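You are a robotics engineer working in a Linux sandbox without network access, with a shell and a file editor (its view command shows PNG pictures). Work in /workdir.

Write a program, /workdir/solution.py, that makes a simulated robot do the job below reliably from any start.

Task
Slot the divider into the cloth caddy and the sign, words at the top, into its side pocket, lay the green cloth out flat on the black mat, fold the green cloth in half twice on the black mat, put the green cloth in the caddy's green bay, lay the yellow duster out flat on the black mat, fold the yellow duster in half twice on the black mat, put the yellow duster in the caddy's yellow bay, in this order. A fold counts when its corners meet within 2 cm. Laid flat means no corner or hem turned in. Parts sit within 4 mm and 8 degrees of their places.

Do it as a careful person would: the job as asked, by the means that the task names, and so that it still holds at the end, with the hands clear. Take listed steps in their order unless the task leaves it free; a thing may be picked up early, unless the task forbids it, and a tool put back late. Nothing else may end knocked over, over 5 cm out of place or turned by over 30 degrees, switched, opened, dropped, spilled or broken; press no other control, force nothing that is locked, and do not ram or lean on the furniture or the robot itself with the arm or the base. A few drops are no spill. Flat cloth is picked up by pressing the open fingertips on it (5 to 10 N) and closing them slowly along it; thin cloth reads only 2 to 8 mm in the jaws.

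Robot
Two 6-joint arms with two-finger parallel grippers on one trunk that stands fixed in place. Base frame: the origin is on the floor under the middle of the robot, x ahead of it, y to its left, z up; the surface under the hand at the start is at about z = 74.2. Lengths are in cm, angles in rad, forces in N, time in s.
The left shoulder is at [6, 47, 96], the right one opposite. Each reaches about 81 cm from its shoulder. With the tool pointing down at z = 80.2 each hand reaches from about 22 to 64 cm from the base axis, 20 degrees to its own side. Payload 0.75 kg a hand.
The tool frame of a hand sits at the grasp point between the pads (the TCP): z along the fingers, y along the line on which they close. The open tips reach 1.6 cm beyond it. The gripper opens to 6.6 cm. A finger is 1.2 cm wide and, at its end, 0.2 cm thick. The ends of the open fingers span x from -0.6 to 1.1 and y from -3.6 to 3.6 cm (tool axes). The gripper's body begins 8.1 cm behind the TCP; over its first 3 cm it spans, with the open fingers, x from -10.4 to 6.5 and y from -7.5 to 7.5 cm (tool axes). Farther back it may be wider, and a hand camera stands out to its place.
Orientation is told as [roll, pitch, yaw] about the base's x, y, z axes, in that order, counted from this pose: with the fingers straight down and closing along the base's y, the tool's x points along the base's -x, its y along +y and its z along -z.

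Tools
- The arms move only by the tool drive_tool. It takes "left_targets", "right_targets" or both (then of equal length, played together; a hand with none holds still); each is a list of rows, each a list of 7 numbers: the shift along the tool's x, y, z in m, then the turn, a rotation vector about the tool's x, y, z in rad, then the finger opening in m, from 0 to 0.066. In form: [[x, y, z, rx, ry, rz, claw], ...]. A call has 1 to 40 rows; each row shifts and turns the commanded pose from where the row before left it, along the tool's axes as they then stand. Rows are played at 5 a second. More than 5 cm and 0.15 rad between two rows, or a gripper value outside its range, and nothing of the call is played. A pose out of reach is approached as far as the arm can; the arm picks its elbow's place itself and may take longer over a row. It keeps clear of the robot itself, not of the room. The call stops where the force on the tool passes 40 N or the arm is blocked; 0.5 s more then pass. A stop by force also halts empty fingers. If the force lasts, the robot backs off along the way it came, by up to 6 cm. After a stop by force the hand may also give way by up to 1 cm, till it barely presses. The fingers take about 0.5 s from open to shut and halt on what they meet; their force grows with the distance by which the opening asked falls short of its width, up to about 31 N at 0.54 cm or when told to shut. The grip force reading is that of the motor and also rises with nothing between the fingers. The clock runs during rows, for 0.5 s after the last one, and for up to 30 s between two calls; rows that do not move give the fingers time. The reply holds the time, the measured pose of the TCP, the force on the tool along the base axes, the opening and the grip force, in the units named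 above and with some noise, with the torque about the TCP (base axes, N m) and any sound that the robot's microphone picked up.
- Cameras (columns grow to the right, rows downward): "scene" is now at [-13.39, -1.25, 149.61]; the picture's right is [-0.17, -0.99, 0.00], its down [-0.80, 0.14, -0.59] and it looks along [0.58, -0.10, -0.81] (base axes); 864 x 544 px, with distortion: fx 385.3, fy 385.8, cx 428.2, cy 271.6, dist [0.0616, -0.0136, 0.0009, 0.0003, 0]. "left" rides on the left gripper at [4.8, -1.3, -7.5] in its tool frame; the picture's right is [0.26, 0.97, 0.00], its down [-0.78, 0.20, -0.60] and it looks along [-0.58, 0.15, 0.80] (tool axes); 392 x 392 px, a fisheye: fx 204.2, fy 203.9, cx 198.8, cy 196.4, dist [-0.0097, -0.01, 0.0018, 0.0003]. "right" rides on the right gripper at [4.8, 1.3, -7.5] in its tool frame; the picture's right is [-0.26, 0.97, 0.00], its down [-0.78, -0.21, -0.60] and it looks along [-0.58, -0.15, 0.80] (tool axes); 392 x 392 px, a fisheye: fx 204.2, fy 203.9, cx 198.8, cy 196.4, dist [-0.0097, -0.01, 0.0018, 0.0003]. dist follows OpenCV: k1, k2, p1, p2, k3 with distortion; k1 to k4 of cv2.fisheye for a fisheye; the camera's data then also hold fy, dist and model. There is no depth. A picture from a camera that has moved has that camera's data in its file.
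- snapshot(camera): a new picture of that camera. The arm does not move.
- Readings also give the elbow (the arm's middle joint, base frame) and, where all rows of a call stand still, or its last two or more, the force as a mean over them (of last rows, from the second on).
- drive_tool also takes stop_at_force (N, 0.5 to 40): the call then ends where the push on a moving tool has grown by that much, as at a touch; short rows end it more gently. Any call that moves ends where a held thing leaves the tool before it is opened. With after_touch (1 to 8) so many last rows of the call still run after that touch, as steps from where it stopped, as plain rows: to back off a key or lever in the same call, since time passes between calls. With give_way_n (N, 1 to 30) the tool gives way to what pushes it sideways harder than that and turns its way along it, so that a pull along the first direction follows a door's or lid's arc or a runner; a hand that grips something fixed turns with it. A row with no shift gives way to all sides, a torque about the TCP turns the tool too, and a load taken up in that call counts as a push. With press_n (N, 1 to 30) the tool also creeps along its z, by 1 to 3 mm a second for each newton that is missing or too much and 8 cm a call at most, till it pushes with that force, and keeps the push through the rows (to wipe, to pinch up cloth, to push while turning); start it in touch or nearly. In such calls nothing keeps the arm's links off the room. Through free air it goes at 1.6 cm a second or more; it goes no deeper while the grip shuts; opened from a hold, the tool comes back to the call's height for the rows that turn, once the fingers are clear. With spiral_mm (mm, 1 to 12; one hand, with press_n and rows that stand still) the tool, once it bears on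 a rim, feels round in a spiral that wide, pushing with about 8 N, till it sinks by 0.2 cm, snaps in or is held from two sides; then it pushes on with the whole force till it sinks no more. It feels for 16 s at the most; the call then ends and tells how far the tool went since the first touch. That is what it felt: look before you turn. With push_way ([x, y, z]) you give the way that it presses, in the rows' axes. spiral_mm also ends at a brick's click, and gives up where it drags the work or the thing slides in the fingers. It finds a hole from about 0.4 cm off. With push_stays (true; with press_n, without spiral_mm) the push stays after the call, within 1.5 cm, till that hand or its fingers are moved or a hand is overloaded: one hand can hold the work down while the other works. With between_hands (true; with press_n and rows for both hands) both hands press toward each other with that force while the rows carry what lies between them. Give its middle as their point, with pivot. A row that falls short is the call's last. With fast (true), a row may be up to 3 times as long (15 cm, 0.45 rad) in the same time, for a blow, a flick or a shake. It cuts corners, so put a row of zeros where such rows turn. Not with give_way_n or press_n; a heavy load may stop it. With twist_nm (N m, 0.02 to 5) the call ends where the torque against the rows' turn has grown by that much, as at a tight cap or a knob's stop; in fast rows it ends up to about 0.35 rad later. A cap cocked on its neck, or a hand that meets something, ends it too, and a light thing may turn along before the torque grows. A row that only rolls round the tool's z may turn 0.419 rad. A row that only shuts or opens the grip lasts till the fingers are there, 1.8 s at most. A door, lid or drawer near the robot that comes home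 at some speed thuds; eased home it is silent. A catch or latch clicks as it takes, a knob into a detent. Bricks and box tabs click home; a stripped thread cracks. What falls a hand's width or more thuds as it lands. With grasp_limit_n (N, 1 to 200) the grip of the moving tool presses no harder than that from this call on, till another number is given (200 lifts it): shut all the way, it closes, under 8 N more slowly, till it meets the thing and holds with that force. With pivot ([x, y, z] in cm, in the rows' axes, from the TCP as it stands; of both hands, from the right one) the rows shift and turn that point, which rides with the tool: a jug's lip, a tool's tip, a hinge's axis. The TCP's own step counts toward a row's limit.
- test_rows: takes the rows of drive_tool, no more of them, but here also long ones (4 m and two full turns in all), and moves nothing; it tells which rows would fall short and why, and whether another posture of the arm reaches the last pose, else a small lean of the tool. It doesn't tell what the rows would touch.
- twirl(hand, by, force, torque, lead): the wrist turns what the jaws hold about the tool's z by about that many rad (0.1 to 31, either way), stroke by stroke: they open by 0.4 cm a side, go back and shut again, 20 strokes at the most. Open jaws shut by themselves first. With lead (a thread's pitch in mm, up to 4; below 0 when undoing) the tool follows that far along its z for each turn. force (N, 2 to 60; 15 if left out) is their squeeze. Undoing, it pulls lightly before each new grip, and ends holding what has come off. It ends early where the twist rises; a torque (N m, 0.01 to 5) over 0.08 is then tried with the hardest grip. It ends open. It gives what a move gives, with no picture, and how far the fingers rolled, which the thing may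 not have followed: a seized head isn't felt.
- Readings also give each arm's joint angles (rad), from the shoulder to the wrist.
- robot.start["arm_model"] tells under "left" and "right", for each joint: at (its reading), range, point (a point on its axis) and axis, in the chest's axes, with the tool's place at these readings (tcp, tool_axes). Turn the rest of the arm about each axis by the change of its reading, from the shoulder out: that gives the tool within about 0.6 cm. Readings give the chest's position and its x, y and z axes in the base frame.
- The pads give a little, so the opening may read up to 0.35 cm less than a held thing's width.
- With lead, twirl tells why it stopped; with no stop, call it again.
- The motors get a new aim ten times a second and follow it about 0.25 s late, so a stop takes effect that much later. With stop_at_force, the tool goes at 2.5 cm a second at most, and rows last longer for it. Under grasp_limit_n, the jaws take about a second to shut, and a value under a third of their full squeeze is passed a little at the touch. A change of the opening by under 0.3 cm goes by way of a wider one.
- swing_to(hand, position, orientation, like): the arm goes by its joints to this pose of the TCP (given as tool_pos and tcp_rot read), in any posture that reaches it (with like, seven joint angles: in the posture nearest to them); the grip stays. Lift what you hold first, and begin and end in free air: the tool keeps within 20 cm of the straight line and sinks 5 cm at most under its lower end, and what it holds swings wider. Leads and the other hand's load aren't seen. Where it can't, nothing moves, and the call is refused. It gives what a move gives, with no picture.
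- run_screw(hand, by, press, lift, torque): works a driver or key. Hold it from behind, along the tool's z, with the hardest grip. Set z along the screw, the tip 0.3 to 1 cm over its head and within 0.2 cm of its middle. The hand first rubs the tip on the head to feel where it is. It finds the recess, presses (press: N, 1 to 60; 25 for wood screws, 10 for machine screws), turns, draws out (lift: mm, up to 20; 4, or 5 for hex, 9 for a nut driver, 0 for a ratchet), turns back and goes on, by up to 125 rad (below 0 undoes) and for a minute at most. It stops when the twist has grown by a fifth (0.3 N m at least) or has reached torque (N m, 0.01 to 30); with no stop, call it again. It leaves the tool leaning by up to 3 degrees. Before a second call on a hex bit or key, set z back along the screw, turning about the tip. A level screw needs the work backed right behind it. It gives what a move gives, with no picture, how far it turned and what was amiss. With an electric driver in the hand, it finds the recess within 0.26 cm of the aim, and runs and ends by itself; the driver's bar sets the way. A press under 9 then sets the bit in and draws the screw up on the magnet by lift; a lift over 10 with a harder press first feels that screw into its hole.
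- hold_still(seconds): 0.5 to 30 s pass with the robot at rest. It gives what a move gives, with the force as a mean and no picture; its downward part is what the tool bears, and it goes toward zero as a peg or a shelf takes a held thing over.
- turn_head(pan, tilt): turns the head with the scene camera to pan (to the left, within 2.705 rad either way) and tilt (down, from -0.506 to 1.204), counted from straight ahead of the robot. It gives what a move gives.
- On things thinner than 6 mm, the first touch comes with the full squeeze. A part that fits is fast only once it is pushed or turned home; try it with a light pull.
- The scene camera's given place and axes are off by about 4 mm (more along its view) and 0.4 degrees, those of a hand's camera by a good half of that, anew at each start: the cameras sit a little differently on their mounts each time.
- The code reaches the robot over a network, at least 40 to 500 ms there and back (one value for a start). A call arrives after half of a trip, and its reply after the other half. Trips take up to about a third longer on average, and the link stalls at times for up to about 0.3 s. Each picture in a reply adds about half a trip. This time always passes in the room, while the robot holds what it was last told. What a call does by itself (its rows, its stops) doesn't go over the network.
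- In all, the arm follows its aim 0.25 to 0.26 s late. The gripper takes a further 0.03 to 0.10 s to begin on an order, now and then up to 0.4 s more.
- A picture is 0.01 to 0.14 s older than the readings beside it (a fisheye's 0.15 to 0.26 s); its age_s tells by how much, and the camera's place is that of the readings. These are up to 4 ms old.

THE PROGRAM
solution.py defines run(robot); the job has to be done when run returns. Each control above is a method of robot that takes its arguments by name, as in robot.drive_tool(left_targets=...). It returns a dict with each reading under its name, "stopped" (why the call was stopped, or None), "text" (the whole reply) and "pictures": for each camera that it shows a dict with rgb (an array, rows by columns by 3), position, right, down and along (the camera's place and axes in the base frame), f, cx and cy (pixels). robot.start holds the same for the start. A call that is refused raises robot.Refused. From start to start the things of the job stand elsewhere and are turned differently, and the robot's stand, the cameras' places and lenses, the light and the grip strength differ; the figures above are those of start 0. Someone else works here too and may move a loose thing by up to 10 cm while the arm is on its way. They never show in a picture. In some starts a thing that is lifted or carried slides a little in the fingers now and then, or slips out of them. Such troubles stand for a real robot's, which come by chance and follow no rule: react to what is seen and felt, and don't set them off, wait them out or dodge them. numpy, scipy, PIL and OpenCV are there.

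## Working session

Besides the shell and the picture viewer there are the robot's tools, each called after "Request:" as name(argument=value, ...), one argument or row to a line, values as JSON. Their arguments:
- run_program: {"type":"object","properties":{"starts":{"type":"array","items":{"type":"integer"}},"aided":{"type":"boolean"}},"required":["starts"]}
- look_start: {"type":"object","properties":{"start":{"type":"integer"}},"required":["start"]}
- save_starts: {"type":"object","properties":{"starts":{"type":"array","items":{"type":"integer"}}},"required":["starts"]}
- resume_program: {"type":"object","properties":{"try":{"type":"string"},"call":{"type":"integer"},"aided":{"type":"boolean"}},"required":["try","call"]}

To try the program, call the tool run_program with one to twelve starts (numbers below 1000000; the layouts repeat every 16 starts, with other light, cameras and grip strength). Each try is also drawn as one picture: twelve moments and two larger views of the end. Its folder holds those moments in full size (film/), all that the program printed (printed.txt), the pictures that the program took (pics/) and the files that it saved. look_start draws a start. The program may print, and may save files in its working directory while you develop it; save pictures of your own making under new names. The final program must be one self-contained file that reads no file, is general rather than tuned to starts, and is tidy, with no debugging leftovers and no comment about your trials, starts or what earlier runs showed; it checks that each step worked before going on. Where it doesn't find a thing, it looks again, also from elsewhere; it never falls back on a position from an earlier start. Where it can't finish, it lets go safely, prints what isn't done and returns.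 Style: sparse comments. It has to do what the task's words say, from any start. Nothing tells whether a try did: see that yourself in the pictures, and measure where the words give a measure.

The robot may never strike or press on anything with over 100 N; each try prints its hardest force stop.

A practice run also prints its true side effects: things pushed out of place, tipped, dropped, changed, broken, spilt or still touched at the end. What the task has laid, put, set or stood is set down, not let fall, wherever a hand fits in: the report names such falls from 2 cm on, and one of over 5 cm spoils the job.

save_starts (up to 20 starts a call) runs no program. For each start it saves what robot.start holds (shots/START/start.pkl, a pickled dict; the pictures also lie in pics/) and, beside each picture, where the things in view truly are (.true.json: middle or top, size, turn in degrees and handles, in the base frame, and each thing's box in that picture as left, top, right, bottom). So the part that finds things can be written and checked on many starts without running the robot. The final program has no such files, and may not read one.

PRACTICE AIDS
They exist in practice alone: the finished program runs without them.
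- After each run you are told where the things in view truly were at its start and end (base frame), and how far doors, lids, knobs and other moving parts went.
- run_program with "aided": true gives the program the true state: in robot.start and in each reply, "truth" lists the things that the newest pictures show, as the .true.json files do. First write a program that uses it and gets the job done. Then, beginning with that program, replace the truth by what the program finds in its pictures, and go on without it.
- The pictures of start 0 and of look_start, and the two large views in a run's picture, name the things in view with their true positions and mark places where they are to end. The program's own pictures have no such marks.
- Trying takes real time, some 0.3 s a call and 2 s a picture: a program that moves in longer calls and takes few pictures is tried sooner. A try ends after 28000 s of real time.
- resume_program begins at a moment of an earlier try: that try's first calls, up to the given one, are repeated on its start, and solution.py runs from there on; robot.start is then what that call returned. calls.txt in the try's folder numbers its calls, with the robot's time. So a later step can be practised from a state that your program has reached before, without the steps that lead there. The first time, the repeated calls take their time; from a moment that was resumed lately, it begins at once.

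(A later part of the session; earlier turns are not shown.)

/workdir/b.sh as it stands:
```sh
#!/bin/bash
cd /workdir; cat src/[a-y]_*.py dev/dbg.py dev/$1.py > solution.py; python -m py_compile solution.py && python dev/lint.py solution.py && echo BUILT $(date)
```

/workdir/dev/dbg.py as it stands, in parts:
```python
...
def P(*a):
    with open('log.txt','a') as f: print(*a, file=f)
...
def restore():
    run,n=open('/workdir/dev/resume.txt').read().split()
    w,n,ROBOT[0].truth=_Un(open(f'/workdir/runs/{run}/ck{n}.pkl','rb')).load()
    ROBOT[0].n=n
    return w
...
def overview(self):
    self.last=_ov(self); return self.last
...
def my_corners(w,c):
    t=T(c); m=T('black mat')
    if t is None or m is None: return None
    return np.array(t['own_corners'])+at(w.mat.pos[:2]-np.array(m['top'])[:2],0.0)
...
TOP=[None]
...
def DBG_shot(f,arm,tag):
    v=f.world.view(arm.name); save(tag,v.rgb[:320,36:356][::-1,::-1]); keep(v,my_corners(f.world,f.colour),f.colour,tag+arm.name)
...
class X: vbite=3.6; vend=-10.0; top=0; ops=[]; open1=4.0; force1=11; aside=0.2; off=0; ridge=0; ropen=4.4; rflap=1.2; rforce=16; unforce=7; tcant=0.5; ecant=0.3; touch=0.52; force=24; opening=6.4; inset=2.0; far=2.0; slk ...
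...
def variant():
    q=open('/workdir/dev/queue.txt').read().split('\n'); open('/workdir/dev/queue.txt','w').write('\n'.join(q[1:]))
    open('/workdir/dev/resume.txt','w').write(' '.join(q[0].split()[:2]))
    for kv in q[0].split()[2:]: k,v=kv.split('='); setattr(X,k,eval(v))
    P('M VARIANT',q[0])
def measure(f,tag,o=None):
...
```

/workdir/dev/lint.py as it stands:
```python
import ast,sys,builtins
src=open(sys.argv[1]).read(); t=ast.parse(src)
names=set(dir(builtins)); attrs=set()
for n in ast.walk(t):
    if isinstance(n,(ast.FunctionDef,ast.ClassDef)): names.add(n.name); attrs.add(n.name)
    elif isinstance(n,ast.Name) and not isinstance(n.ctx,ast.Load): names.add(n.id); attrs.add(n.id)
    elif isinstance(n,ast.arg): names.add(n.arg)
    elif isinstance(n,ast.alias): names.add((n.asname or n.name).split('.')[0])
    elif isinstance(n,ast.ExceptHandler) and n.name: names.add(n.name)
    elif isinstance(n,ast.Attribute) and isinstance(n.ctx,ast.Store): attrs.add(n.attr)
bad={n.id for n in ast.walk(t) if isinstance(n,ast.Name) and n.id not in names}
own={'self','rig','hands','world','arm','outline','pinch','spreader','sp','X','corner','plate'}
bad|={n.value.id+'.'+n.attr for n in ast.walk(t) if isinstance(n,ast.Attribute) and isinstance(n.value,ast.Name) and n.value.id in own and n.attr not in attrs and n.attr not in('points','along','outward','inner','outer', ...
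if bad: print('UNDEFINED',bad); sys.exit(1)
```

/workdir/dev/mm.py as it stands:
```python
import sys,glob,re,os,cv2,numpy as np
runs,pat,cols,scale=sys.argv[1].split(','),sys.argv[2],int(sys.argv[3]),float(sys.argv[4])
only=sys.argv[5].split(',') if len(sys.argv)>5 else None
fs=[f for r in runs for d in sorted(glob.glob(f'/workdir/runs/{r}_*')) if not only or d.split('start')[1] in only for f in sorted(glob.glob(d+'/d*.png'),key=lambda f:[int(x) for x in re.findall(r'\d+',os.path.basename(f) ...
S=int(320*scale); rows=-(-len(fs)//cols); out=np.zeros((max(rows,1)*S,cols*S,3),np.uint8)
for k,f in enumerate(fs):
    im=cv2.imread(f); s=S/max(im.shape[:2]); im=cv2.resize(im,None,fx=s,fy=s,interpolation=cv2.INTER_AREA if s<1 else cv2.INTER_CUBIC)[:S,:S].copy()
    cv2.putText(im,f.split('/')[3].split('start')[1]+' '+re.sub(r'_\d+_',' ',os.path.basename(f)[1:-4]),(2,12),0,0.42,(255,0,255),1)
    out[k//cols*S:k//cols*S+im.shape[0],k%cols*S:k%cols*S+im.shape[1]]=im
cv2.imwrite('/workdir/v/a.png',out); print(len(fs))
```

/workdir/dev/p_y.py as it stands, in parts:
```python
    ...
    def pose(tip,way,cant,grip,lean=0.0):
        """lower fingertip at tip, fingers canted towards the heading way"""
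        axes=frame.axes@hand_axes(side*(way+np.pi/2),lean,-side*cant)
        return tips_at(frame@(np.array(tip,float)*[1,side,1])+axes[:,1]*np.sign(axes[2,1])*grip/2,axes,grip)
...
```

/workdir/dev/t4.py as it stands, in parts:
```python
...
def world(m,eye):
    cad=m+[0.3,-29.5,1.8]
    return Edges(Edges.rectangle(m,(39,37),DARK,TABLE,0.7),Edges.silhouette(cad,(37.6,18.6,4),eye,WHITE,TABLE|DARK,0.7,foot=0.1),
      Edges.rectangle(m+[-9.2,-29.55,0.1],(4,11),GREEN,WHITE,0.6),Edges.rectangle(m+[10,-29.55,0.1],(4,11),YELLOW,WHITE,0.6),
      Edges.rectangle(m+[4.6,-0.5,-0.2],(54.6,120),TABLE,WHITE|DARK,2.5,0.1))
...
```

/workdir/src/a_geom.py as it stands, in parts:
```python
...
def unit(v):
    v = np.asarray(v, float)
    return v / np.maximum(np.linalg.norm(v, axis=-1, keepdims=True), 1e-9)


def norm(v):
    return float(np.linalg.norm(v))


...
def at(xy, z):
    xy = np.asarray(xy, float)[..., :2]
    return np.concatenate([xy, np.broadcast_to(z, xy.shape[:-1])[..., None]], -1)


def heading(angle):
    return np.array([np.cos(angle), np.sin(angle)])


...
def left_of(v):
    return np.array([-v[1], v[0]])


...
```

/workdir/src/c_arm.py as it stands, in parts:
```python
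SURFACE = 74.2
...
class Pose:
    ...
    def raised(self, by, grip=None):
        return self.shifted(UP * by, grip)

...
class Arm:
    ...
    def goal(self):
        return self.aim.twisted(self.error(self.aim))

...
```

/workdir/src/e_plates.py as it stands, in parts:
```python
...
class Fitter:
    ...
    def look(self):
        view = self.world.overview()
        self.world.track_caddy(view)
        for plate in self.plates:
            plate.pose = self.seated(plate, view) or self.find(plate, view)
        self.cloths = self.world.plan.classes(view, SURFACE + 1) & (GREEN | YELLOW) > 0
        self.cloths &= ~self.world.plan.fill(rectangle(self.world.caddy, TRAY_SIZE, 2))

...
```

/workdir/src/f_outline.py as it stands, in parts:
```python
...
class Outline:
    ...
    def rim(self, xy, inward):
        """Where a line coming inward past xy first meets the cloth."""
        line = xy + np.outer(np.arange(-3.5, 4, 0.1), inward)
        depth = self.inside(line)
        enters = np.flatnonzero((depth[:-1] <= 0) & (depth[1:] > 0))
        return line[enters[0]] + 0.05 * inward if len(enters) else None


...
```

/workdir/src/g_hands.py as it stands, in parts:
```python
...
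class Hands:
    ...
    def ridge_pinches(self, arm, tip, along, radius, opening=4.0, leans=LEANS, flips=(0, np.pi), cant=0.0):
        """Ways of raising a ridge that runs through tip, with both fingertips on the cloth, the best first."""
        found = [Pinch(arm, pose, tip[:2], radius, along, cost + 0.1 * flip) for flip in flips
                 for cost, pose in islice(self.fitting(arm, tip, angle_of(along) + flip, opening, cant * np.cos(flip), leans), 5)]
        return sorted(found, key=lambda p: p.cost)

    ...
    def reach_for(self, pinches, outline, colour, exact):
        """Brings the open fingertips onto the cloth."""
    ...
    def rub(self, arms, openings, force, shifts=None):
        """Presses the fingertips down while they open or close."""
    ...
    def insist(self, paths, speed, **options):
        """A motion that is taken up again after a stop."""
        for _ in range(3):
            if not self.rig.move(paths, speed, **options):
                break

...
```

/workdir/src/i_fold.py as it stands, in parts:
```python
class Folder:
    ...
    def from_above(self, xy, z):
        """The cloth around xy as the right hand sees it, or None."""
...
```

```bash
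cd /workdir; cat > dev/x14.py <<'E'
import json,glob,sys,numpy as np
np.set_printoptions(precision=1,suppress=True,linewidth=220,floatmode='fixed',sign=' ')
for col in 'gy':
  for run in sys.argv[1].split(','):
    A=[]
    for d in sorted(glob.glob(f'runs/{run}_start*')):
        try: R=[json.loads(l) for l in open(d+'/rec.jsonl')]
        except: continue
        for i,r in enumerate(R):
            if r['tag']!='touch2' or r['colour']!=col: continue
            S={}
            for q in R[i:]:
                if q['tag'] in S or (q['tag'] in('nip1','touch2') and S): break
                if q['c'] is not None: S[q['tag']]=q
            if 'f2' not in S: continue
            c=np.array(S['touch2']['c']); left=np.argsort(-c[:,1])[:2]; right=np.argsort(-c[:,1])[2:]
            L=left[np.argsort(c[left,2])]; Rr=right[np.argsort(c[right,2])]
            e1=max(np.linalg.norm((c[L[0]]-c[L[1]])[:2]),np.linalg.norm((c[Rr[0]]-c[Rr[1]])[:2]))
            f=np.array(S['f2']['c'])[[L[1],L[0],Rr[0],Rr[1]]]
            rel=(f-f.mean(0))[:,:2]
            sp=max(np.linalg.norm(a-b) for a in rel for b in rel); rad=np.linalg.norm(rel,axis=1).max()
            if e1<1.3: A.append(np.r_[rel.ravel(),sp,rad])
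            if len(sys.argv)>2 and sys.argv[2]==col: print(d[-3:],r['n'],'e1 %.1f'%e1,rel.ravel(),'sp %.1f rad %.1f'%(sp,rad),f[:,2]-74.2,S['f2'].get('box'),S.get('f2h',{}).get('box'))
    if A:
        A=np.array(A); print(col,run,len(A),'Lo Li Ri Ro',np.median(A,0),'sd',A.std(0))
E
python dev/x14.py 086,088,089 g
```

```text
t86 185 e1 0.5 [ 0.7  0.7 -0.7 -1.1 -0.8 -0.4  0.8  0.8] sp 2.4 rad 1.3 [ 0.3  0.6  1.4  2.4] [14.7, 15.9] [14.9, 15.5]
t86 318 e1 0.5 [ 1.0  1.7 -0.6 -0.2 -0.8 -1.7  0.5  0.1] sp 3.8 rad 2.0 [ 0.3  0.8  1.4  2.2] [15.8, 16.0] [15.4, 15.8]
t86 467 e1 0.4 [ 1.2  1.2 -0.8 -0.4 -1.0 -0.8  0.6 -0.1] sp 3.0 rad 1.7 [ 0.6  1.0  1.5  1.8] [15.4, 16.0] [15.0, 15.6]
t88 195 e1 0.6 [ 1.5  1.7 -0.7 -0.4 -1.2 -1.2  0.3 -0.1] sp 4.0 rad 2.3 [ 0.8  0.3  0.9  1.5] [15.7, 16.6] [15.4, 15.9]
t88 336 e1 0.3 [ 0.8  0.7 -0.6 -0.4 -0.9 -0.8  0.6  0.5] sp 2.3 rad 1.2 [ 0.3  1.1  1.8  1.7] [14.4, 15.8] [14.7, 15.5]
t88 466 e1 0.4 [  0.4  12.5   0.4  12.5  -0.2 -12.7  -0.6 -12.2] sp 25.2 rad 12.7 [ 1.9  0.4  0.3  1.6] [14.6, 26.2] None
t88 579 e1 0.5 [ 0.5  0.8 -0.4 -0.1 -0.7 -1.0  0.6  0.3] sp 2.2 rad 1.2 [ 0.3  0.4  1.8  1.4] [14.8, 15.6] [14.7, 15.5]
t90 533 e1 1.1 [-0.4 -0.0 -0.1 -0.0 -0.6 -0.4  1.0  0.5] sp 1.8 rad 1.1 [ 0.8  0.3  1.8  2.0] [14.5, 15.5] [15.0, 15.1]
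t94 186 e1 0.3 [ 1.8  0.9 -0.7 -0.5 -1.3 -1.4  0.2  0.9] sp 3.9 rad 2.0 [ 0.8  0.3  0.9  2.3] [15.0, 16.1] [15.3, 16.1]
t94 340 e1 0.7 [ 1.5  0.9 -0.4 -0.4 -1.2 -1.1  0.3  0.6] sp 3.4 rad 1.7 [ 0.4  0.3  0.9  2.0] [14.5, 16.0] [14.7, 15.8]
t94 479 e1 1.4 [ 1.5  0.8 -0.6 -0.8 -0.7 -1.1 -0.1  0.9] sp 2.9 rad 1.7 [ 0.9  0.3  1.6  1.9] [14.8, 15.6] [15.0, 15.2]
t96 166 e1 0.4 [ 1.8  1.1 -0.3  0.1 -1.4 -1.6 -0.2  0.3] sp 4.3 rad 2.2 [ 0.9  0.6  0.6  1.9] [15.6, 16.6] [15.3, 16.0]
t96 320 e1 2.8 [ 1.0  1.1 -1.7 -0.2  0.5  0.2  0.2 -1.2] sp 3.0 rad 1.7 [ 0.3  0.9  1.4  2.3] [15.2, 16.8] [15.1, 16.1]
t96 474 e1 0.4 [ 1.0  0.8  0.1  0.0 -1.1 -1.1  0.0  0.3] sp 2.8 rad 1.6 [ 0.3  0.9  1.0  1.7] [14.8, 15.9] [14.8, 15.5]
g 086 12 Lo Li Ri Ro [ 1.0  0.9 -0.5 -0.3 -0.9 -1.1  0.4  0.3  3.2  1.7] sd [ 0.6  3.2  0.4  3.5  0.3  3.3  0.4  3.5  6.2  3.1]
100 202 e1 1.8 [-0.2 -0.4 -0.4  0.7 -0.6 -1.0  1.1  0.7] sp 2.4 rad 1.3 [ 0.3  0.5  1.5  2.1] [15.0, 15.4] [14.8, 15.0]
100 538 e1 1.2 [ 1.4  1.0 -0.5 -0.2 -0.6 -0.8 -0.2 -0.1] sp 2.8 rad 1.8 [ 0.9  0.3  1.1  1.7] [15.0, 15.4] [15.0, 15.0]
102 274 e1 0.9 [ 0.2 -0.6 -1.2 -1.1  0.1  0.3  0.9  1.4] sp 3.3 rad 1.7 [ 0.3  0.5  1.1  2.1] [15.5, 16.2] [15.2, 16.0]
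104 597 e1 2.3 [-1.3  0.8 -0.7 -1.4  0.3  1.1  1.6 -0.6] sp 3.2 rad 1.7 [ 0.3  0.3  0.9  2.4] [15.1, 16.3] [15.5, 15.8]
106 206 e1 1.9 [ 2.4  0.9  0.2  1.5 -0.8  0.3 -1.8 -2.6] sp 5.5 rad 3.2 [ 0.3  0.7  0.9  1.9] [15.6, 16.3] [15.9, 16.1]
106 363 e1 3.6 [ 0.1 -2.9  0.4  2.2  0.1 -0.7 -0.7  1.2] sp 5.1 rad 2.9 [ 0.2  0.4  2.1  1.6] [14.9, 15.8] [14.5, 15.7]
108 327 e1 2.5 [-0.2 -2.1 -0.9 -0.9 -0.3  1.4  1.4  1.8] sp 4.2 rad 2.2 [ 0.3  0.5  0.5  1.5] [15.8, 16.3] [15.1, 16.5]
110 215 e1 2.5 [ 0.2  0.0 -0.4  2.0  0.4  0.3 -0.2 -2.4] sp 4.4 rad 2.4 [ 0.3  0.7  1.4  2.8] [15.2, 16.7] [14.2, 16.7]
g 088 2 Lo Li Ri Ro [ 0.8  0.2 -0.9 -0.6 -0.3 -0.2  0.3  0.7  3.0  1.7] sd [ 0.6  0.8  0.3  0.5  0.4  0.5  0.6  0.7  0.2  0.1]
113 168 e1 0.8 [ 0.4  0.1 -1.7 -1.8  0.1  0.1  1.3  1.6] sp 4.5 rad 2.5 [ 0.5  0.7  1.0  1.2] [15.6, 17.1] [16.0, 16.3]
113 592 e1 0.6 [ 0.0  0.2 -1.2 -0.4 -0.1 -0.9  1.3  1.1] sp 2.9 rad 1.7 [ 0.5  0.7  1.4  2.7] [15.0, 15.5] [15.5, 15.6]
114 262 e1 1.2 [ 0.3 -1.0 -0.7 -0.9 -0.5  0.4  0.8  1.4] sp 2.7 rad 1.6 [ 0.3  0.5  1.4  2.0] [15.4, 15.4] [15.2, 15.9]
114 396 e1 0.4 [ 0.2  1.2 -0.8  0.4 -0.7 -2.2  1.3  0.8] sp 3.6 rad 2.4 [ 0.3  0.8  1.5  2.5] [15.6, 15.8] [15.5, 15.6]
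115 202 e1 0.4 [ 1.3  0.8 -0.6 -0.8 -0.9 -0.8  0.2  0.9] sp 2.7 rad 1.5 [ 0.5  0.4  1.2  1.9] [14.6, 15.9] [15.0, 15.9]
116 178 e1 0.7 [ 0.9  1.6 -0.7 -0.5 -0.8 -1.1  0.7  0.0] sp 3.2 rad 1.8 [ 0.3  0.9  1.6  1.9] [15.7, 16.0] [15.5, 15.6]
116 322 e1 0.6 [ 0.5  0.5 -0.7 -0.4 -1.3 -1.5  1.4  1.5] sp 4.0 rad 2.1 [ 0.5  1.0  1.4  1.4] [15.2, 16.1] [15.3, 16.1]
117 174 e1 0.5 [ 0.7 -0.0 -1.1 -1.3  0.2  0.5  0.4  0.9] sp 2.7 rad 1.8 [ 0.5  0.7  1.1  1.9] [14.9, 16.3] [15.4, 15.6]
118 160 e1 0.5 [ 0.7  0.5 -1.3 -1.0 -0.1 -0.6  0.7  1.1] sp 2.9 rad 1.6 [ 0.9  0.5  1.5  2.3] [14.9, 16.4] [15.1, 15.3]
118 443 e1 1.7 [-0.3 -1.1 -1.6 -1.3  0.2  0.2  1.8  2.2] sp 5.0 rad 2.9 [ 0.4  1.1  1.8  1.8] [16.6, 16.6] None
118 556 e1 0.8 [  1.0   9.8   1.6  10.7  -1.0 -10.3  -1.6 -10.2] sp 21.2 rad 10.8 [ 0.4  0.5  0.1  0.5] [15.3, 24.6] None
119 300 e1 0.6 [ 0.6 -0.5 -0.7 -1.4 -1.0 -0.7  1.1  2.5] sp 4.3 rad 2.8 [ 0.4  0.6  2.2  1.1] [15.8, 16.5] [15.8, 16.8]
120 308 e1 2.8 [ 1.7  7.4 -0.4  8.2 -0.3 -9.5 -1.0 -6.1] sp 17.7 rad 9.5 [ 2.7  0.3  0.3  1.0] [17.2, 19.4] None
120 443 e1 0.6 [ 0.2  1.3 -1.7 -1.2  0.2 -0.8  1.4  0.7] sp 3.6 rad 2.1 [ 0.3  1.4  1.7  1.8] [15.2, 16.9] [14.9, 16.4]
121 258 e1 0.9 [ 1.2  0.7 -0.3  0.0 -0.9 -0.9 -0.1  0.2] sp 2.6 rad 1.4 [ 0.3  0.5  1.2  2.4] [14.6, 15.4] [14.7, 15.5]
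121 528 e1 0.8 [ 1.3  0.8 -0.9 -1.4 -0.4 -0.1  0.1  0.6] sp 3.1 rad 1.6 [ 0.4  0.3  1.2  2.0] [14.7, 16.0] [14.8, 15.6]
122 209 e1 0.8 [ 0.7  0.6 -1.9 -1.2  0.0 -0.4  1.1  1.1] sp 3.8 rad 2.2 [ 0.7  0.3  1.4  1.3] [15.0, 17.2] [15.1, 16.4]
122 587 e1 0.4 [ 1.1  0.8 -0.6 -0.5 -1.0 -1.2  0.6  0.8] sp 2.9 rad 1.6 [ 0.3  0.9  1.7  2.2] [14.7, 15.9] [14.9, 15.7]
g 089 16 Lo Li Ri Ro [ 0.7  0.6 -0.8 -0.9 -0.6 -0.8  0.8  0.9  3.2  1.8] sd [ 0.4  2.3  0.8  2.8  0.5  2.4  0.8  2.8  4.4  2.2]
y 086 8 Lo Li Ri Ro [ 0.6  0.8 -0.2  0.4 -0.6 -0.6  0.1 -0.7  2.5  1.6] sd [  0.9   5.0   1.1   5.3   0.9   5.2   1.0   5.1  10.3   5.1]
y 088 1 Lo Li Ri Ro [ 0.6  0.3  0.5  0.0 -1.5 -0.6  0.2  0.2  2.3  1.6] sd [ 0.0  0.0  0.0  0.0  0.0  0.0  0.0  0.0  0.0  0.0]
y 089 4 Lo Li Ri Ro [ 0.8  0.7 -1.4 -0.9  0.4 -0.1  0.4  0.2  3.3  1.9] sd [ 0.6  0.6  0.8  0.1  0.7  0.6  0.6  0.4  0.5  0.4]
```

```bash
cd /workdir; for p in s y z; do echo "#### p_$p"; cut -c1-200 dev/p_$p.py | head -70; done; grep -n -E "X\.(ridge|ropen|rflap|unforce|touch|off)\b" dev/old/src_0740/i_fold.py | cut -c1-200
```

```text
#### p_s
X.b=3.2; X.g=4.5; X.c0=0.12; X.force=14; X.inset=1.5; X.c1=0.08; X.f1=8; X.anchor=0; X.over=1.0; X.xf=31.5; X.vis=0
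def zs(f,tag):
    f.world.overview(); f.world.last=None; c=my_corners(f.world,f.colour)
    P('M  ',tag,ROBOT[0].n,'w',[a.width for a in f.rig.arms],np.round(c-[0,0,74.2],1).tolist(),'tips',[np.round(a.pose.tip-[0,0,74.2],1).tolist() for a in f.rig.arms]); return c
def shot(f,arm,tag):
    v=f.world.view(arm.name); c=v.project(arm.read.tip).astype(int); save(tag,cv2.resize(v.rgb[c[1]-90:c[1]+70,c[0]-80:c[0]+80][::-1,::-1],(320,320),interpolation=cv2.INTER_CUBIC))
def end_pinches(self,outline):
    hands,corners=self.hands,self.box(outline); found=[]
    for arm,(a,b) in zip(self.rig.arms,(corners[[3,0]],corners[[2,1]])):
        along=unit(left_of(corners[3]-corners[2])); along*=np.sign(along[0]); outward=-arm.side*left_of(along)
        line=a-outward*(X.b-X.g/2); depth=np.median(outline.between_rims(a-5*outward,along),0)
        opts=[]
        for hand,x,leans in ((arm,X.inset,(0.55,0.6)),(self.rig.other(arm),depth[1]-2.3,(-0.24,-0.3))):
            tip=at(line+x*along,SURFACE+self.thickness*(1+(X.b>X.g)))
            opts.append([Pinch(hand,pose,tip[:2],16,along,cost) for cost,pose in hands.fitting(hand,tip,angle_of(along),X.g,arm.side*X.c0,leans)])
        pair=hands.together(*opts,2.7)
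        P('M   options',[len(o) for o in opts],bool(pair),line)
        if pair: found.append((pair,a,outward))
    return found[0]
def fold_s(self,outline):
    hands,rig=self.hands,self.rig; t=self.thickness; length=self.side-X.b
    pinches,corner,outward=end_pinches(self,outline); near,far=pinches; arms=[p.arm for p in pinches]
    hands.hover({near.arm: near.pose.shifted(at(-2.9 * near.along, HOVER)), far.arm: far.pose.raised(HOVER)})
    c0=zs(self,'start'); held=np.argsort([norm(q[:2]-corner) for q in c0])
    hands.reach_for(pinches,outline,self.colour,True); shot(self,near.arm,'touch')
    inner=near.arm.pose.tip[:2]-outward*X.g/2; rel=c0[held[:2],:2].mean(0)-inner; P('M   true bite',rel@outward,'inset',-rel@near.along)
    way={a:at(outward,0.0)*X.anchor/2 for a in arms}
    hands.grasped(pinches,hands.rub(arms,np.r_[np.linspace(X.g,0,int(2*X.g)+2),0,0],X.force,way)); shot(self,near.arm,'nip'); zs(self,'nip')
    start = level((near.pose.tip + far.pose.tip) / 2, near.pose.tip[2], angle_of(near.along))
    holds = {p.arm: start.inverse() @ tips_at(p.pose.tip,turn(at(near.along,0.0)*-near.arm.side*X.c0)@p.pose.axes) for p in pinches}
    yaw=-near.arm.side*np.pi/2
    def carried(frames): return {arm:[(frame@hold).opened(0.0) for frame in frames] for arm,hold in holds.items()}
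    def frame(x,y,z,cant,dyaw=0.0): return Pose([x,y,SURFACE+z],turn(UP*dyaw)@turn([0,cant,0])@turn(UP*yaw))
    edge=self.world.edge; far_x=X.xf+0.75*length
    for y,cant in product((0,1,2,3,5),(0.3,0.2,0.1,0.0,-0.1)):
        y=-y*near.arm.side
        fr=[frame(edge-3.5,y,length+3,0.2),frame(edge-3.5,y,0.5*length,0.4),frame(edge+5,y,9,0.45),frame(far_x-8,y,10,0.3),frame(far_x,y,10,cant)]
        if all(a.reaches(*p[-2:],slack=0.3) for a,p in carried(fr).items()): break
    P('M   bar',cant,y,[[round(a.slack(q),1) for q in p] for a,p in carried(fr).items()])
    way=fr[0].pos-start.pos
    turning=[level(start.pos+s*way,start.pos[2]+z*way[2],start.yaw+k*(yaw-start.yaw)) for s,z,k in ((0.03,0.25,0.0),(0.12,0.5,0.15),(0.25,0.75,0.35),(0.45,0.95,0.55),(0.7,1,0.8))]
    hands.carry(carried([*turning,fr[0]]),14,rest=3); DBG_note(self,'hang2'); zs(self,'hang')
    hands.carry(carried(fr[1:]),12,rest=1)
    hands.carry(carried([frame(X.xf+15,y,11,0.0)]),10,rest=1); DBG_note(self,'half'); c=zs(self,'half')
    target=c[held[2:],:2].mean(0)
    dyaw=0.0; span=norm(near.pose.tip-far.pose.tip)
    end=target+[rel@outward+0.1,near.arm.side*(rel@near.along-span/2)]
    z=4*t
    fr=[frame(end[0]+dx,end[1],zz,cant) for dx,zz,cant in ((7,9,-0.05),(3,5.5,-0.08),(0.5,z+2,-0.05),(0,z+1.0,X.c1))]
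    hands.carry(carried(fr),10,rest=1); rig.settle(*arms,within=0.12,rounds=3,weights=(1,1,0.4)); shot(self,near.arm,'over'); zs(self,'over')
    hands.carry(carried([frame(end[0],end[1],z-0.4,X.c1)]),4); hands.held.clear()
    gs=np.r_[0,0,np.linspace(0,X.b+X.over,9),X.b+X.over]
    if X.f1: hands.rub(arms,np.minimum(gs,OPEN),X.f1,{a:np.array([-0.5,0,0.5*X.c1]) for a in arms})
    else: rig.move({a:a.goal.shifted(np.array([-0.5,0,0.5*X.c1])*gs[-1],gs[-1]) for a in arms},10,grip_speed=4)
    shot(self,near.arm,'open'); zs(self,'open')
    hands.insist({a:a.goal.raised(5.0) for a in arms},8); shot(self,near.arm,'up'); zs(self,'up')
    self.spine=heading(0.0)
@guarded
def run(robot):
    variant(); f=restore(); TOP[0]=f; h=f.hands; colour=f.colour
    o=h.look(colour,0.15+f.thickness); measure(f,'f1',o)
    fold_s(f,o)
    o=h.look(colour,0.15+2*f.thickness); measure(f,'f2',o); f.from_above(o.centre-[3,0],SURFACE+3*f.thickness)
#### p_y
X.ins=2.2; X.b=2.4; X.f=1.8; X.dep=2.3; X.c=0.65; X.zb=0.25; X.g=4.5; X.hd=-2.2; X.sp=4
def zs(f,tag):
    f.world.overview(); f.world.last=None; c=my_corners(f.world,f.colour)[f.order]; F=f.frame.inverse()
    P('M  ',tag,ROBOT[0].n,'w',[a.width for a in f.pair],np.round((F@c)*[1,f.sd,1],1).tolist(),'tips',[np.round((F@a.pose.tip)*[1,f.sd,1],1).tolist() for a in f.pair]); return c
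def shot(f,arm,tag,r=100):
    v=f.world.view(arm.name); c=v.project(arm.read.tip).astype(int); save('s_'+tag,cv2.resize(v.rgb[max(c[1]-r-20,0):c[1]+r-20,c[0]-r:c[0]+r][::-1,::-1],(320,320),interpolation=cv2.INTER_CUBIC))
def head(f,tag,at_=(36,0,78.),r=55):
    v=f.world.overview(); f.world.last=None; c=v.project(np.array(at_)).astype(int); save('s_'+tag,cv2.resize(v.rgb[c[1]-r:c[1]+r,c[0]-r:c[0]+r],(320,320),interpolation=cv2.INTER_CUBIC))
def fold_w(self,outline):
    hands,rig=self.hands,self.rig; th=self.thickness
    side=self.sd=1 if outline.centre[1]<0 else -1
    c=my_corners(self.world,self.colour); k=np.argsort(-side*c[:,1]); self.order=sorted(k[:2],key=lambda i:c[i,2])+sorted(k[2:],key=lambda i:c[i,2])
    corners=self.box(outline); B=rig.left if side>0 else rig.right; A=rig.other(B); self.pair=(B,)
    end,corner,other=corners[[1,2,3]] if side>0 else corners[[0,3,2]]
    o=unit(corner-other); u=-side*left_of(o); frame=self.frame=level(corner,SURFACE,angle_of(u))
    def pose(tip,way,cant,grip,lean=0.0):
        """lower fingertip at tip, fingers canted towards the heading way"""
        axes=frame.axes@hand_axes(side*(way+np.pi/2),lean,-side*cant)
        return tips_at(frame@(np.array(tip,float)*[1,side,1])+axes[:,1]*np.sign(axes[2,1])*grip/2,axes,grip)
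    rim=outline.rim(end-X.ins*o,-u); W=(rim-corner)@u; oe=(end-corner)@o; oa=oe-X.ins; slope=oe/W
    g=X.b+1.6; ca=0.36; la=0.3
    pb=Pinch(B,pose((W-X.b+g*np.cos(ca),oa,0.1+0.5*np.sin(la)),-np.pi,ca,g,la),rim,12); p0=pb.pose
    P('M   W',round(W,1),'oa',round(oa,1),'slack',round(B.slack(pb.pose),1))
    zs(self,'start')
    hands.reach_for([pb],outline,self.colour,False); fix=p0.twist_to(pb.pose)
    def PB(*a,**k):
        p=pose(*a,**k).twisted(fix); P('    slack',round(B.slack(p),1)); return p
    rig.move({B:[PB((W-X.b+0.9,oa,-0.1),-np.pi,ca,1.0,la)]},4,grip_speed=2.5,rest=1); zs(self,'spine'); shot(self,B,'spine')
    rig.move({B:[PB((W-X.b,oa,1.2),-np.pi,0.5,1.0,0.2),PB((W-X.b-0.3,oa,X.zb+0.5),X.hd,X.c,2.0)]},4,rest=1); zs(self,'turned'); shot(self,B,'turned')
    for e in (8,5):
        rig.move({B:PB((e,-X.dep+slope*e,X.zb),X.hd,X.c,X.g)},X.sp,rest=1); zs(self,'e%d'%e); shot(self,B,'e%d'%e)
    rig.move({B:PB((X.f,-X.dep,X.zb),-np.pi/2,0.58,X.g)},X.sp,rest=1); zs(self,'traced'); shot(self,B,'traced')
    rig.move({B:[PB((X.f,-X.dep-0.8,2.0),-np.pi/2,0.58,3.0),PB((X.f,-X.dep-1.0,2.6),-np.pi/2,0.58,0.0)]},4,grip_speed=4,rest=2); zs(self,'shut'); shot(self,B,'shut')
    rig.move({B:PB((X.f,-X.dep-2,6),-np.pi/2,0.5,0.0)},6,rest=1); zs(self,'up'); shot(self,B,'up')
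@guarded
def run(robot):
    variant(); f=restore(); TOP[0]=f; h=f.hands; colour=f.colour
    o=h.look(colour,0.15+f.thickness); measure(f,'f1',o)
    fold_w(f,o)
#### p_z
X.light=0; X.back=2.0; X.sqz=1; X.inset=2.0; X.stow=0; X.aside=3.5
_nip=Hands.nip
def nip(self,pinches,force,shifts=None):
    if X.light and len(pinches)==2 and np.ndim(force):
        arms=[p.arm for p in pinches]; f=TOP[0]
        self.rub(arms,np.r_[np.linspace(X.opening,1.8,10),1.8],force); DBG_rec(f,'ra')
        for light in np.atleast_1d(X.light):
            self.rub(arms,np.r_[np.linspace(1.8,1.8+X.back,5),1.8+X.back],light); DBG_rec(f,'rb'); P('M  light',light,[a.force for a in arms])
            self.rub(arms,np.r_[np.linspace(1.8+X.back,1.8,5),1.8],force); DBG_rec(f,'rc')
        return self.rub(arms,np.r_[np.linspace(1.8,0,5),0,0],force)
    return _nip(self,pinches,force,shifts)
Hands.nip=nip
def squeeze(f,o):
    h=f.hands; L,R=f.rig.arms
    c=f.box(o,heading(0.0)); side=unit(c[0]-c[1]); along=left_of(side)
    spot=c[1]+X.aside*side; d=np.median(o.between_rims(spot,along),0); P('M  depth',d,along)
    def poses(gap,z):
        far=spot+along*(d[1]-0.2); near=far-along*gap
        return {L:L.reaching(at(near,SURFACE+z),angle_of(side),0.1,0.15,0.0),R:R.reaching(at(far+along*max(gap-16,0),SURFACE+z),angle_of(-side),0.2,0.1,0.0)}
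    p=poses(17,4); P('M  gap',gap((L,p[L]),(R,p[R])),gap(*poses(13.5,0).items()))
    h.hover(p); h.carry(poses(17,1.2),8,rest=1); f.rig.settle(L,R,within=0.15)
    h.carry(poses(17,0.0),4)
    for g in (16,15,14.4,13.8,13.2,12.6):
        h.carry(poses(g,0.0),3,rest=1); DBG_note(f,'sq%.1f'%g)
    h.carry({a:[poses(17,0.3)[a],poses(17,6)[a]] for a in (L,R)},6)
@guarded
def run(robot):
    variant(); f=restore(); TOP[0]=f; h=f.hands; colour=f.colour
    o=h.look(colour,0.15+f.thickness); measure(f,'f1',o)
    f.fold_again(o)
    o=h.look(colour,0.15+2*f.thickness); measure(f,'f2',o)
    f.from_above(o.centre,SURFACE+3*f.thickness)
    if X.sqz:
        squeeze(f,o)
        o=h.look(colour,0.15+2*f.thickness); measure(f,'f2s',o)
        f.from_above(o.centre,SURFACE+3*f.thickness)
    if X.stow: f.stow(o); f.stowed()
112:        middle, inward = corners[:2].mean(0) - X.off * along, left_of(along)
113:        if X.ridge:
114:            bite, opening, cant, z = X.ropen + X.rflap, X.ropen, 0.0, 3 * self.thickness
125:        stopped = hands.nip([pinch], X.rforce if X.ridge else X.scforce, {arm: at(-inward * np.cos(cant), np.sin(cant)) / 2})
139:        bay = self.world.bay(self.colour) @ Pose([-X.off, 0, 0])
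142:        end, swerve = (4.7 + 1.5 * X.ridge) - length, np.clip(np.arctan2(-1.2 * x, y - before), -0.6, 0.6)
147:            (-0.15 * x * (tow < 10), 7, tow, 0.3 * swerve, X.tcant), (0, end + X.touch * length, 0.83 * length if tow > 10 else 5.5, 0, X.tcant),
154:        if X.ridge:
157:            hands.rub([arm], np.r_[0, 0, np.linspace(0, X.ropen, 10), X.ropen], X.unforce, {arm: -bay.axes[:, 1] / 2})
```

```bash
cd /workdir; cat > dev/p_g.py <<'E'
X.s=3.2; X.b=0.45; X.d=2.1; X.F=6; X.n=1; X.zt=0.9; X.hold=0
def top_view(f,xy,tag):
    o=f.from_above(xy,SURFACE+X.zt); measure(f,tag,o); return o
def gather(f,o):
    h,arm=f.hands,f.rig.right
    box=cv2.boxPoints(cv2.minAreaRect(o.points.astype(np.float32))).astype(float)
    k=int(np.argmin(box@heading(-np.pi/4))); C=box[k]; u,v=sorted((unit(box[k-1]-C),unit(box[(k+1)%4]-C)),key=lambda d:d[0])
    p1=o.rim(C+X.s*u,v)+X.b*v; p2=o.rim(C+X.s*v,u)+X.b*u; g=norm(p2-p1)-0.2
    c=my_corners(f.world,f.colour); c=c[np.argsort(c[:,2])]
    P('M   C',C,'p1',p1-C,'p2',p2-C,'true',np.round(c-at(C,SURFACE),1).tolist())
    ps=h.ridge_pinches(arm,at((p1+p2)/2,SURFACE+2*f.thickness),left_of(unit(p2-p1)),0.0,g,(0.05,0.0,0.1,0.2),[0])
    h.reach_for(ps[:1],o,f.colour,True); DBG_shot(f,arm,'g0')
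    h.rub([arm],np.r_[g,np.linspace(g,g-X.d,6),g-X.d],X.F); DBG_shot(f,arm,'g1')
    f.world.overview(); f.world.last=None; measure(f,'shut'); P('M   w',arm.width,g,arm.force,arm.pose.tip-ps[0].pose.tip)
    h.insist({arm:arm.goal.raised(4.0,g-X.d)},8); DBG_shot(f,arm,'g2')
    return C
@guarded
def run(robot):
    variant(); f=restore(); TOP[0]=f; h=f.hands; colour=f.colour
    o=h.look(colour,0.15+2*f.thickness); xy=o.centre+[-4,4]
    o=top_view(f,xy,'before')
    for k in range(X.n):
        gather(f,o); o=top_view(f,xy,'after')
E
./b.sh p_g; printf '089_start116 192 n=2\n089_start116 192 n=1 d=3.2 s=4.0 F=4\n' > dev/queue.txt
```

```text
BUILT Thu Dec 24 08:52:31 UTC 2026
```

Request:
resume_program(
  try="089_start116",
  call=192,
  aided=true,
)

```text
start 116: the program ran to its end; ended at 498 s after 39 calls; force stops 0; side effects: none; picture: runs/090_start116/film.png
truly, at the start (base frame, cm): red divider middle [50.3, -5.5, 76.7], turned -102.0 degrees; white sign middle [47.7, -19.6, 77.7], turned -121.0 degrees; green cloth middle [38.2, 26.6, 76.8], its own corners [[44.0, 34.7, 75.1], [35.5, 30.0, 74.3], [30.8, 21.4, 74.3], [45.0, 33.8, 75.9]], 20% lying open; black mat top [47.7, -6.5, 74.2], turned -90.0 degrees; caddy's green bay top [38.4, -36.0, 74.4], turned -90.0 degrees; yellow duster middle [56.7, 24.0, 75.5], its own corners [[58.2, 31.0, 74.1], [60.7, 19.9, 74.1], [59.5, 19.0, 77.2], [52.8, 35.1, 74.2]], 31% lying open; caddy's yellow bay top [57.6, -36.0, 74.4], turned -90.0 degrees; cloth caddy middle [48.0, -37.0, 76.0], turned -90.0 degrees
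truly, at the end (base frame, cm): red divider middle [48.1, -36.0, 76.9], turned -90.0 degrees; white sign middle [48.1, -46.4, 77.9], turned 180.0 degrees; green cloth middle [37.3, -4.6, 75.4], its own corners [[28.6, -1.0, 75.2], [29.6, 0.4, 76.5], [30.4, 1.9, 74.5], [28.6, -0.4, 74.7]], 28% lying open; black mat top [47.7, -6.5, 74.2], turned -90.0 degrees; caddy's green bay top [38.4, -36.0, 74.4], turned -90.0 degrees; yellow duster middle [56.7, 24.0, 75.5], its own corners [[58.2, 31.0, 74.1], [60.7, 19.9, 74.1], [59.5, 19.0, 77.2], [52.8, 35.1, 74.2]], 31% lying open; caddy's yellow bay top [57.6, -36.0, 74.4], turned -90.0 degrees; cloth caddy middle [48.0, -37.0, 76.0], turned -90.0 degrees
```

```bash
cd /workdir; grep -E '^M|Trace|Error|touch' runs/090_start116/log.txt | cut -c1-250; python dev/mm.py 090 'above|g0|g1|g2' 5 1.2
```

```text
M VARIANT 089_start116 192 n=2
M g before 195 t431 XY 3.2 3d 3.4 [-1.6 -2.1  0.6] [-1.7 -2.7  1.3] [-0.2 -1.6  1.6] box [15.6 15.8] at [-16.9   7.2]
M   C [29.67  2.14] p1 [ 0.72 -3.14] p2 [ 3.22 -0.08] true [[2.0, 0.6, 0.3], [0.4, -1.5, 0.9], [0.3, -2.1, 1.6], [1.8, -1.0, 1.9]]
   touch [array([0.2, 0.2])]
   touch [array([0.15, 0.18])]
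   touch [array([-0.05,  0.06])]
M g shut 209 t455 XY 2.1 3d 2.2 [1.1 1.5 0.1] [ 0.1 -0.4  0.3] [0.6 0.  1.3] box None at [-17.1   7.1]
M   w 1.54 3.759798333806073 [-2.  -3.3  5.7] [-0.33 -0.45  0.07]
M g after 213 t464 XY 3.1 3d 3.2 [-1.7 -2.   0.3] [-1.7 -2.6  0.8] [-0.8 -1.4  2. ] box [15.2 15.5] at [-17.8   6.9]
M   C [28.81  1.55] p1 [ 1.09 -3.04] p2 [3.21 0.31] true [[2.2, 0.7, 0.3], [0.5, -1.3, 0.6], [0.5, -1.9, 1.1], [1.4, -0.7, 2.3]]
   touch [array([0.12, 0.12])]
   touch [array([0.23, 0.25])]
   touch [array([-0.04,  0.09])]
M g shut 227 t488 XY 2.0 3d 2.0 [1.3 1.3 0.1] [ 0.2 -0.4  0.3] [0.8 0.  1.6] box None at [-17.8   6.8]
M   w 1.56 3.759797854932382 [1.8 1.2 6.8] [-0.29 -0.36  0.06]
M g after 231 t497 XY 3.4 3d 3.5 [-1.8 -2.3  0.2] [-1.8 -2.9  0.7] [-0.8 -1.5  2. ] box [15.4 15.6] at [-18.4   6.7]
9
```

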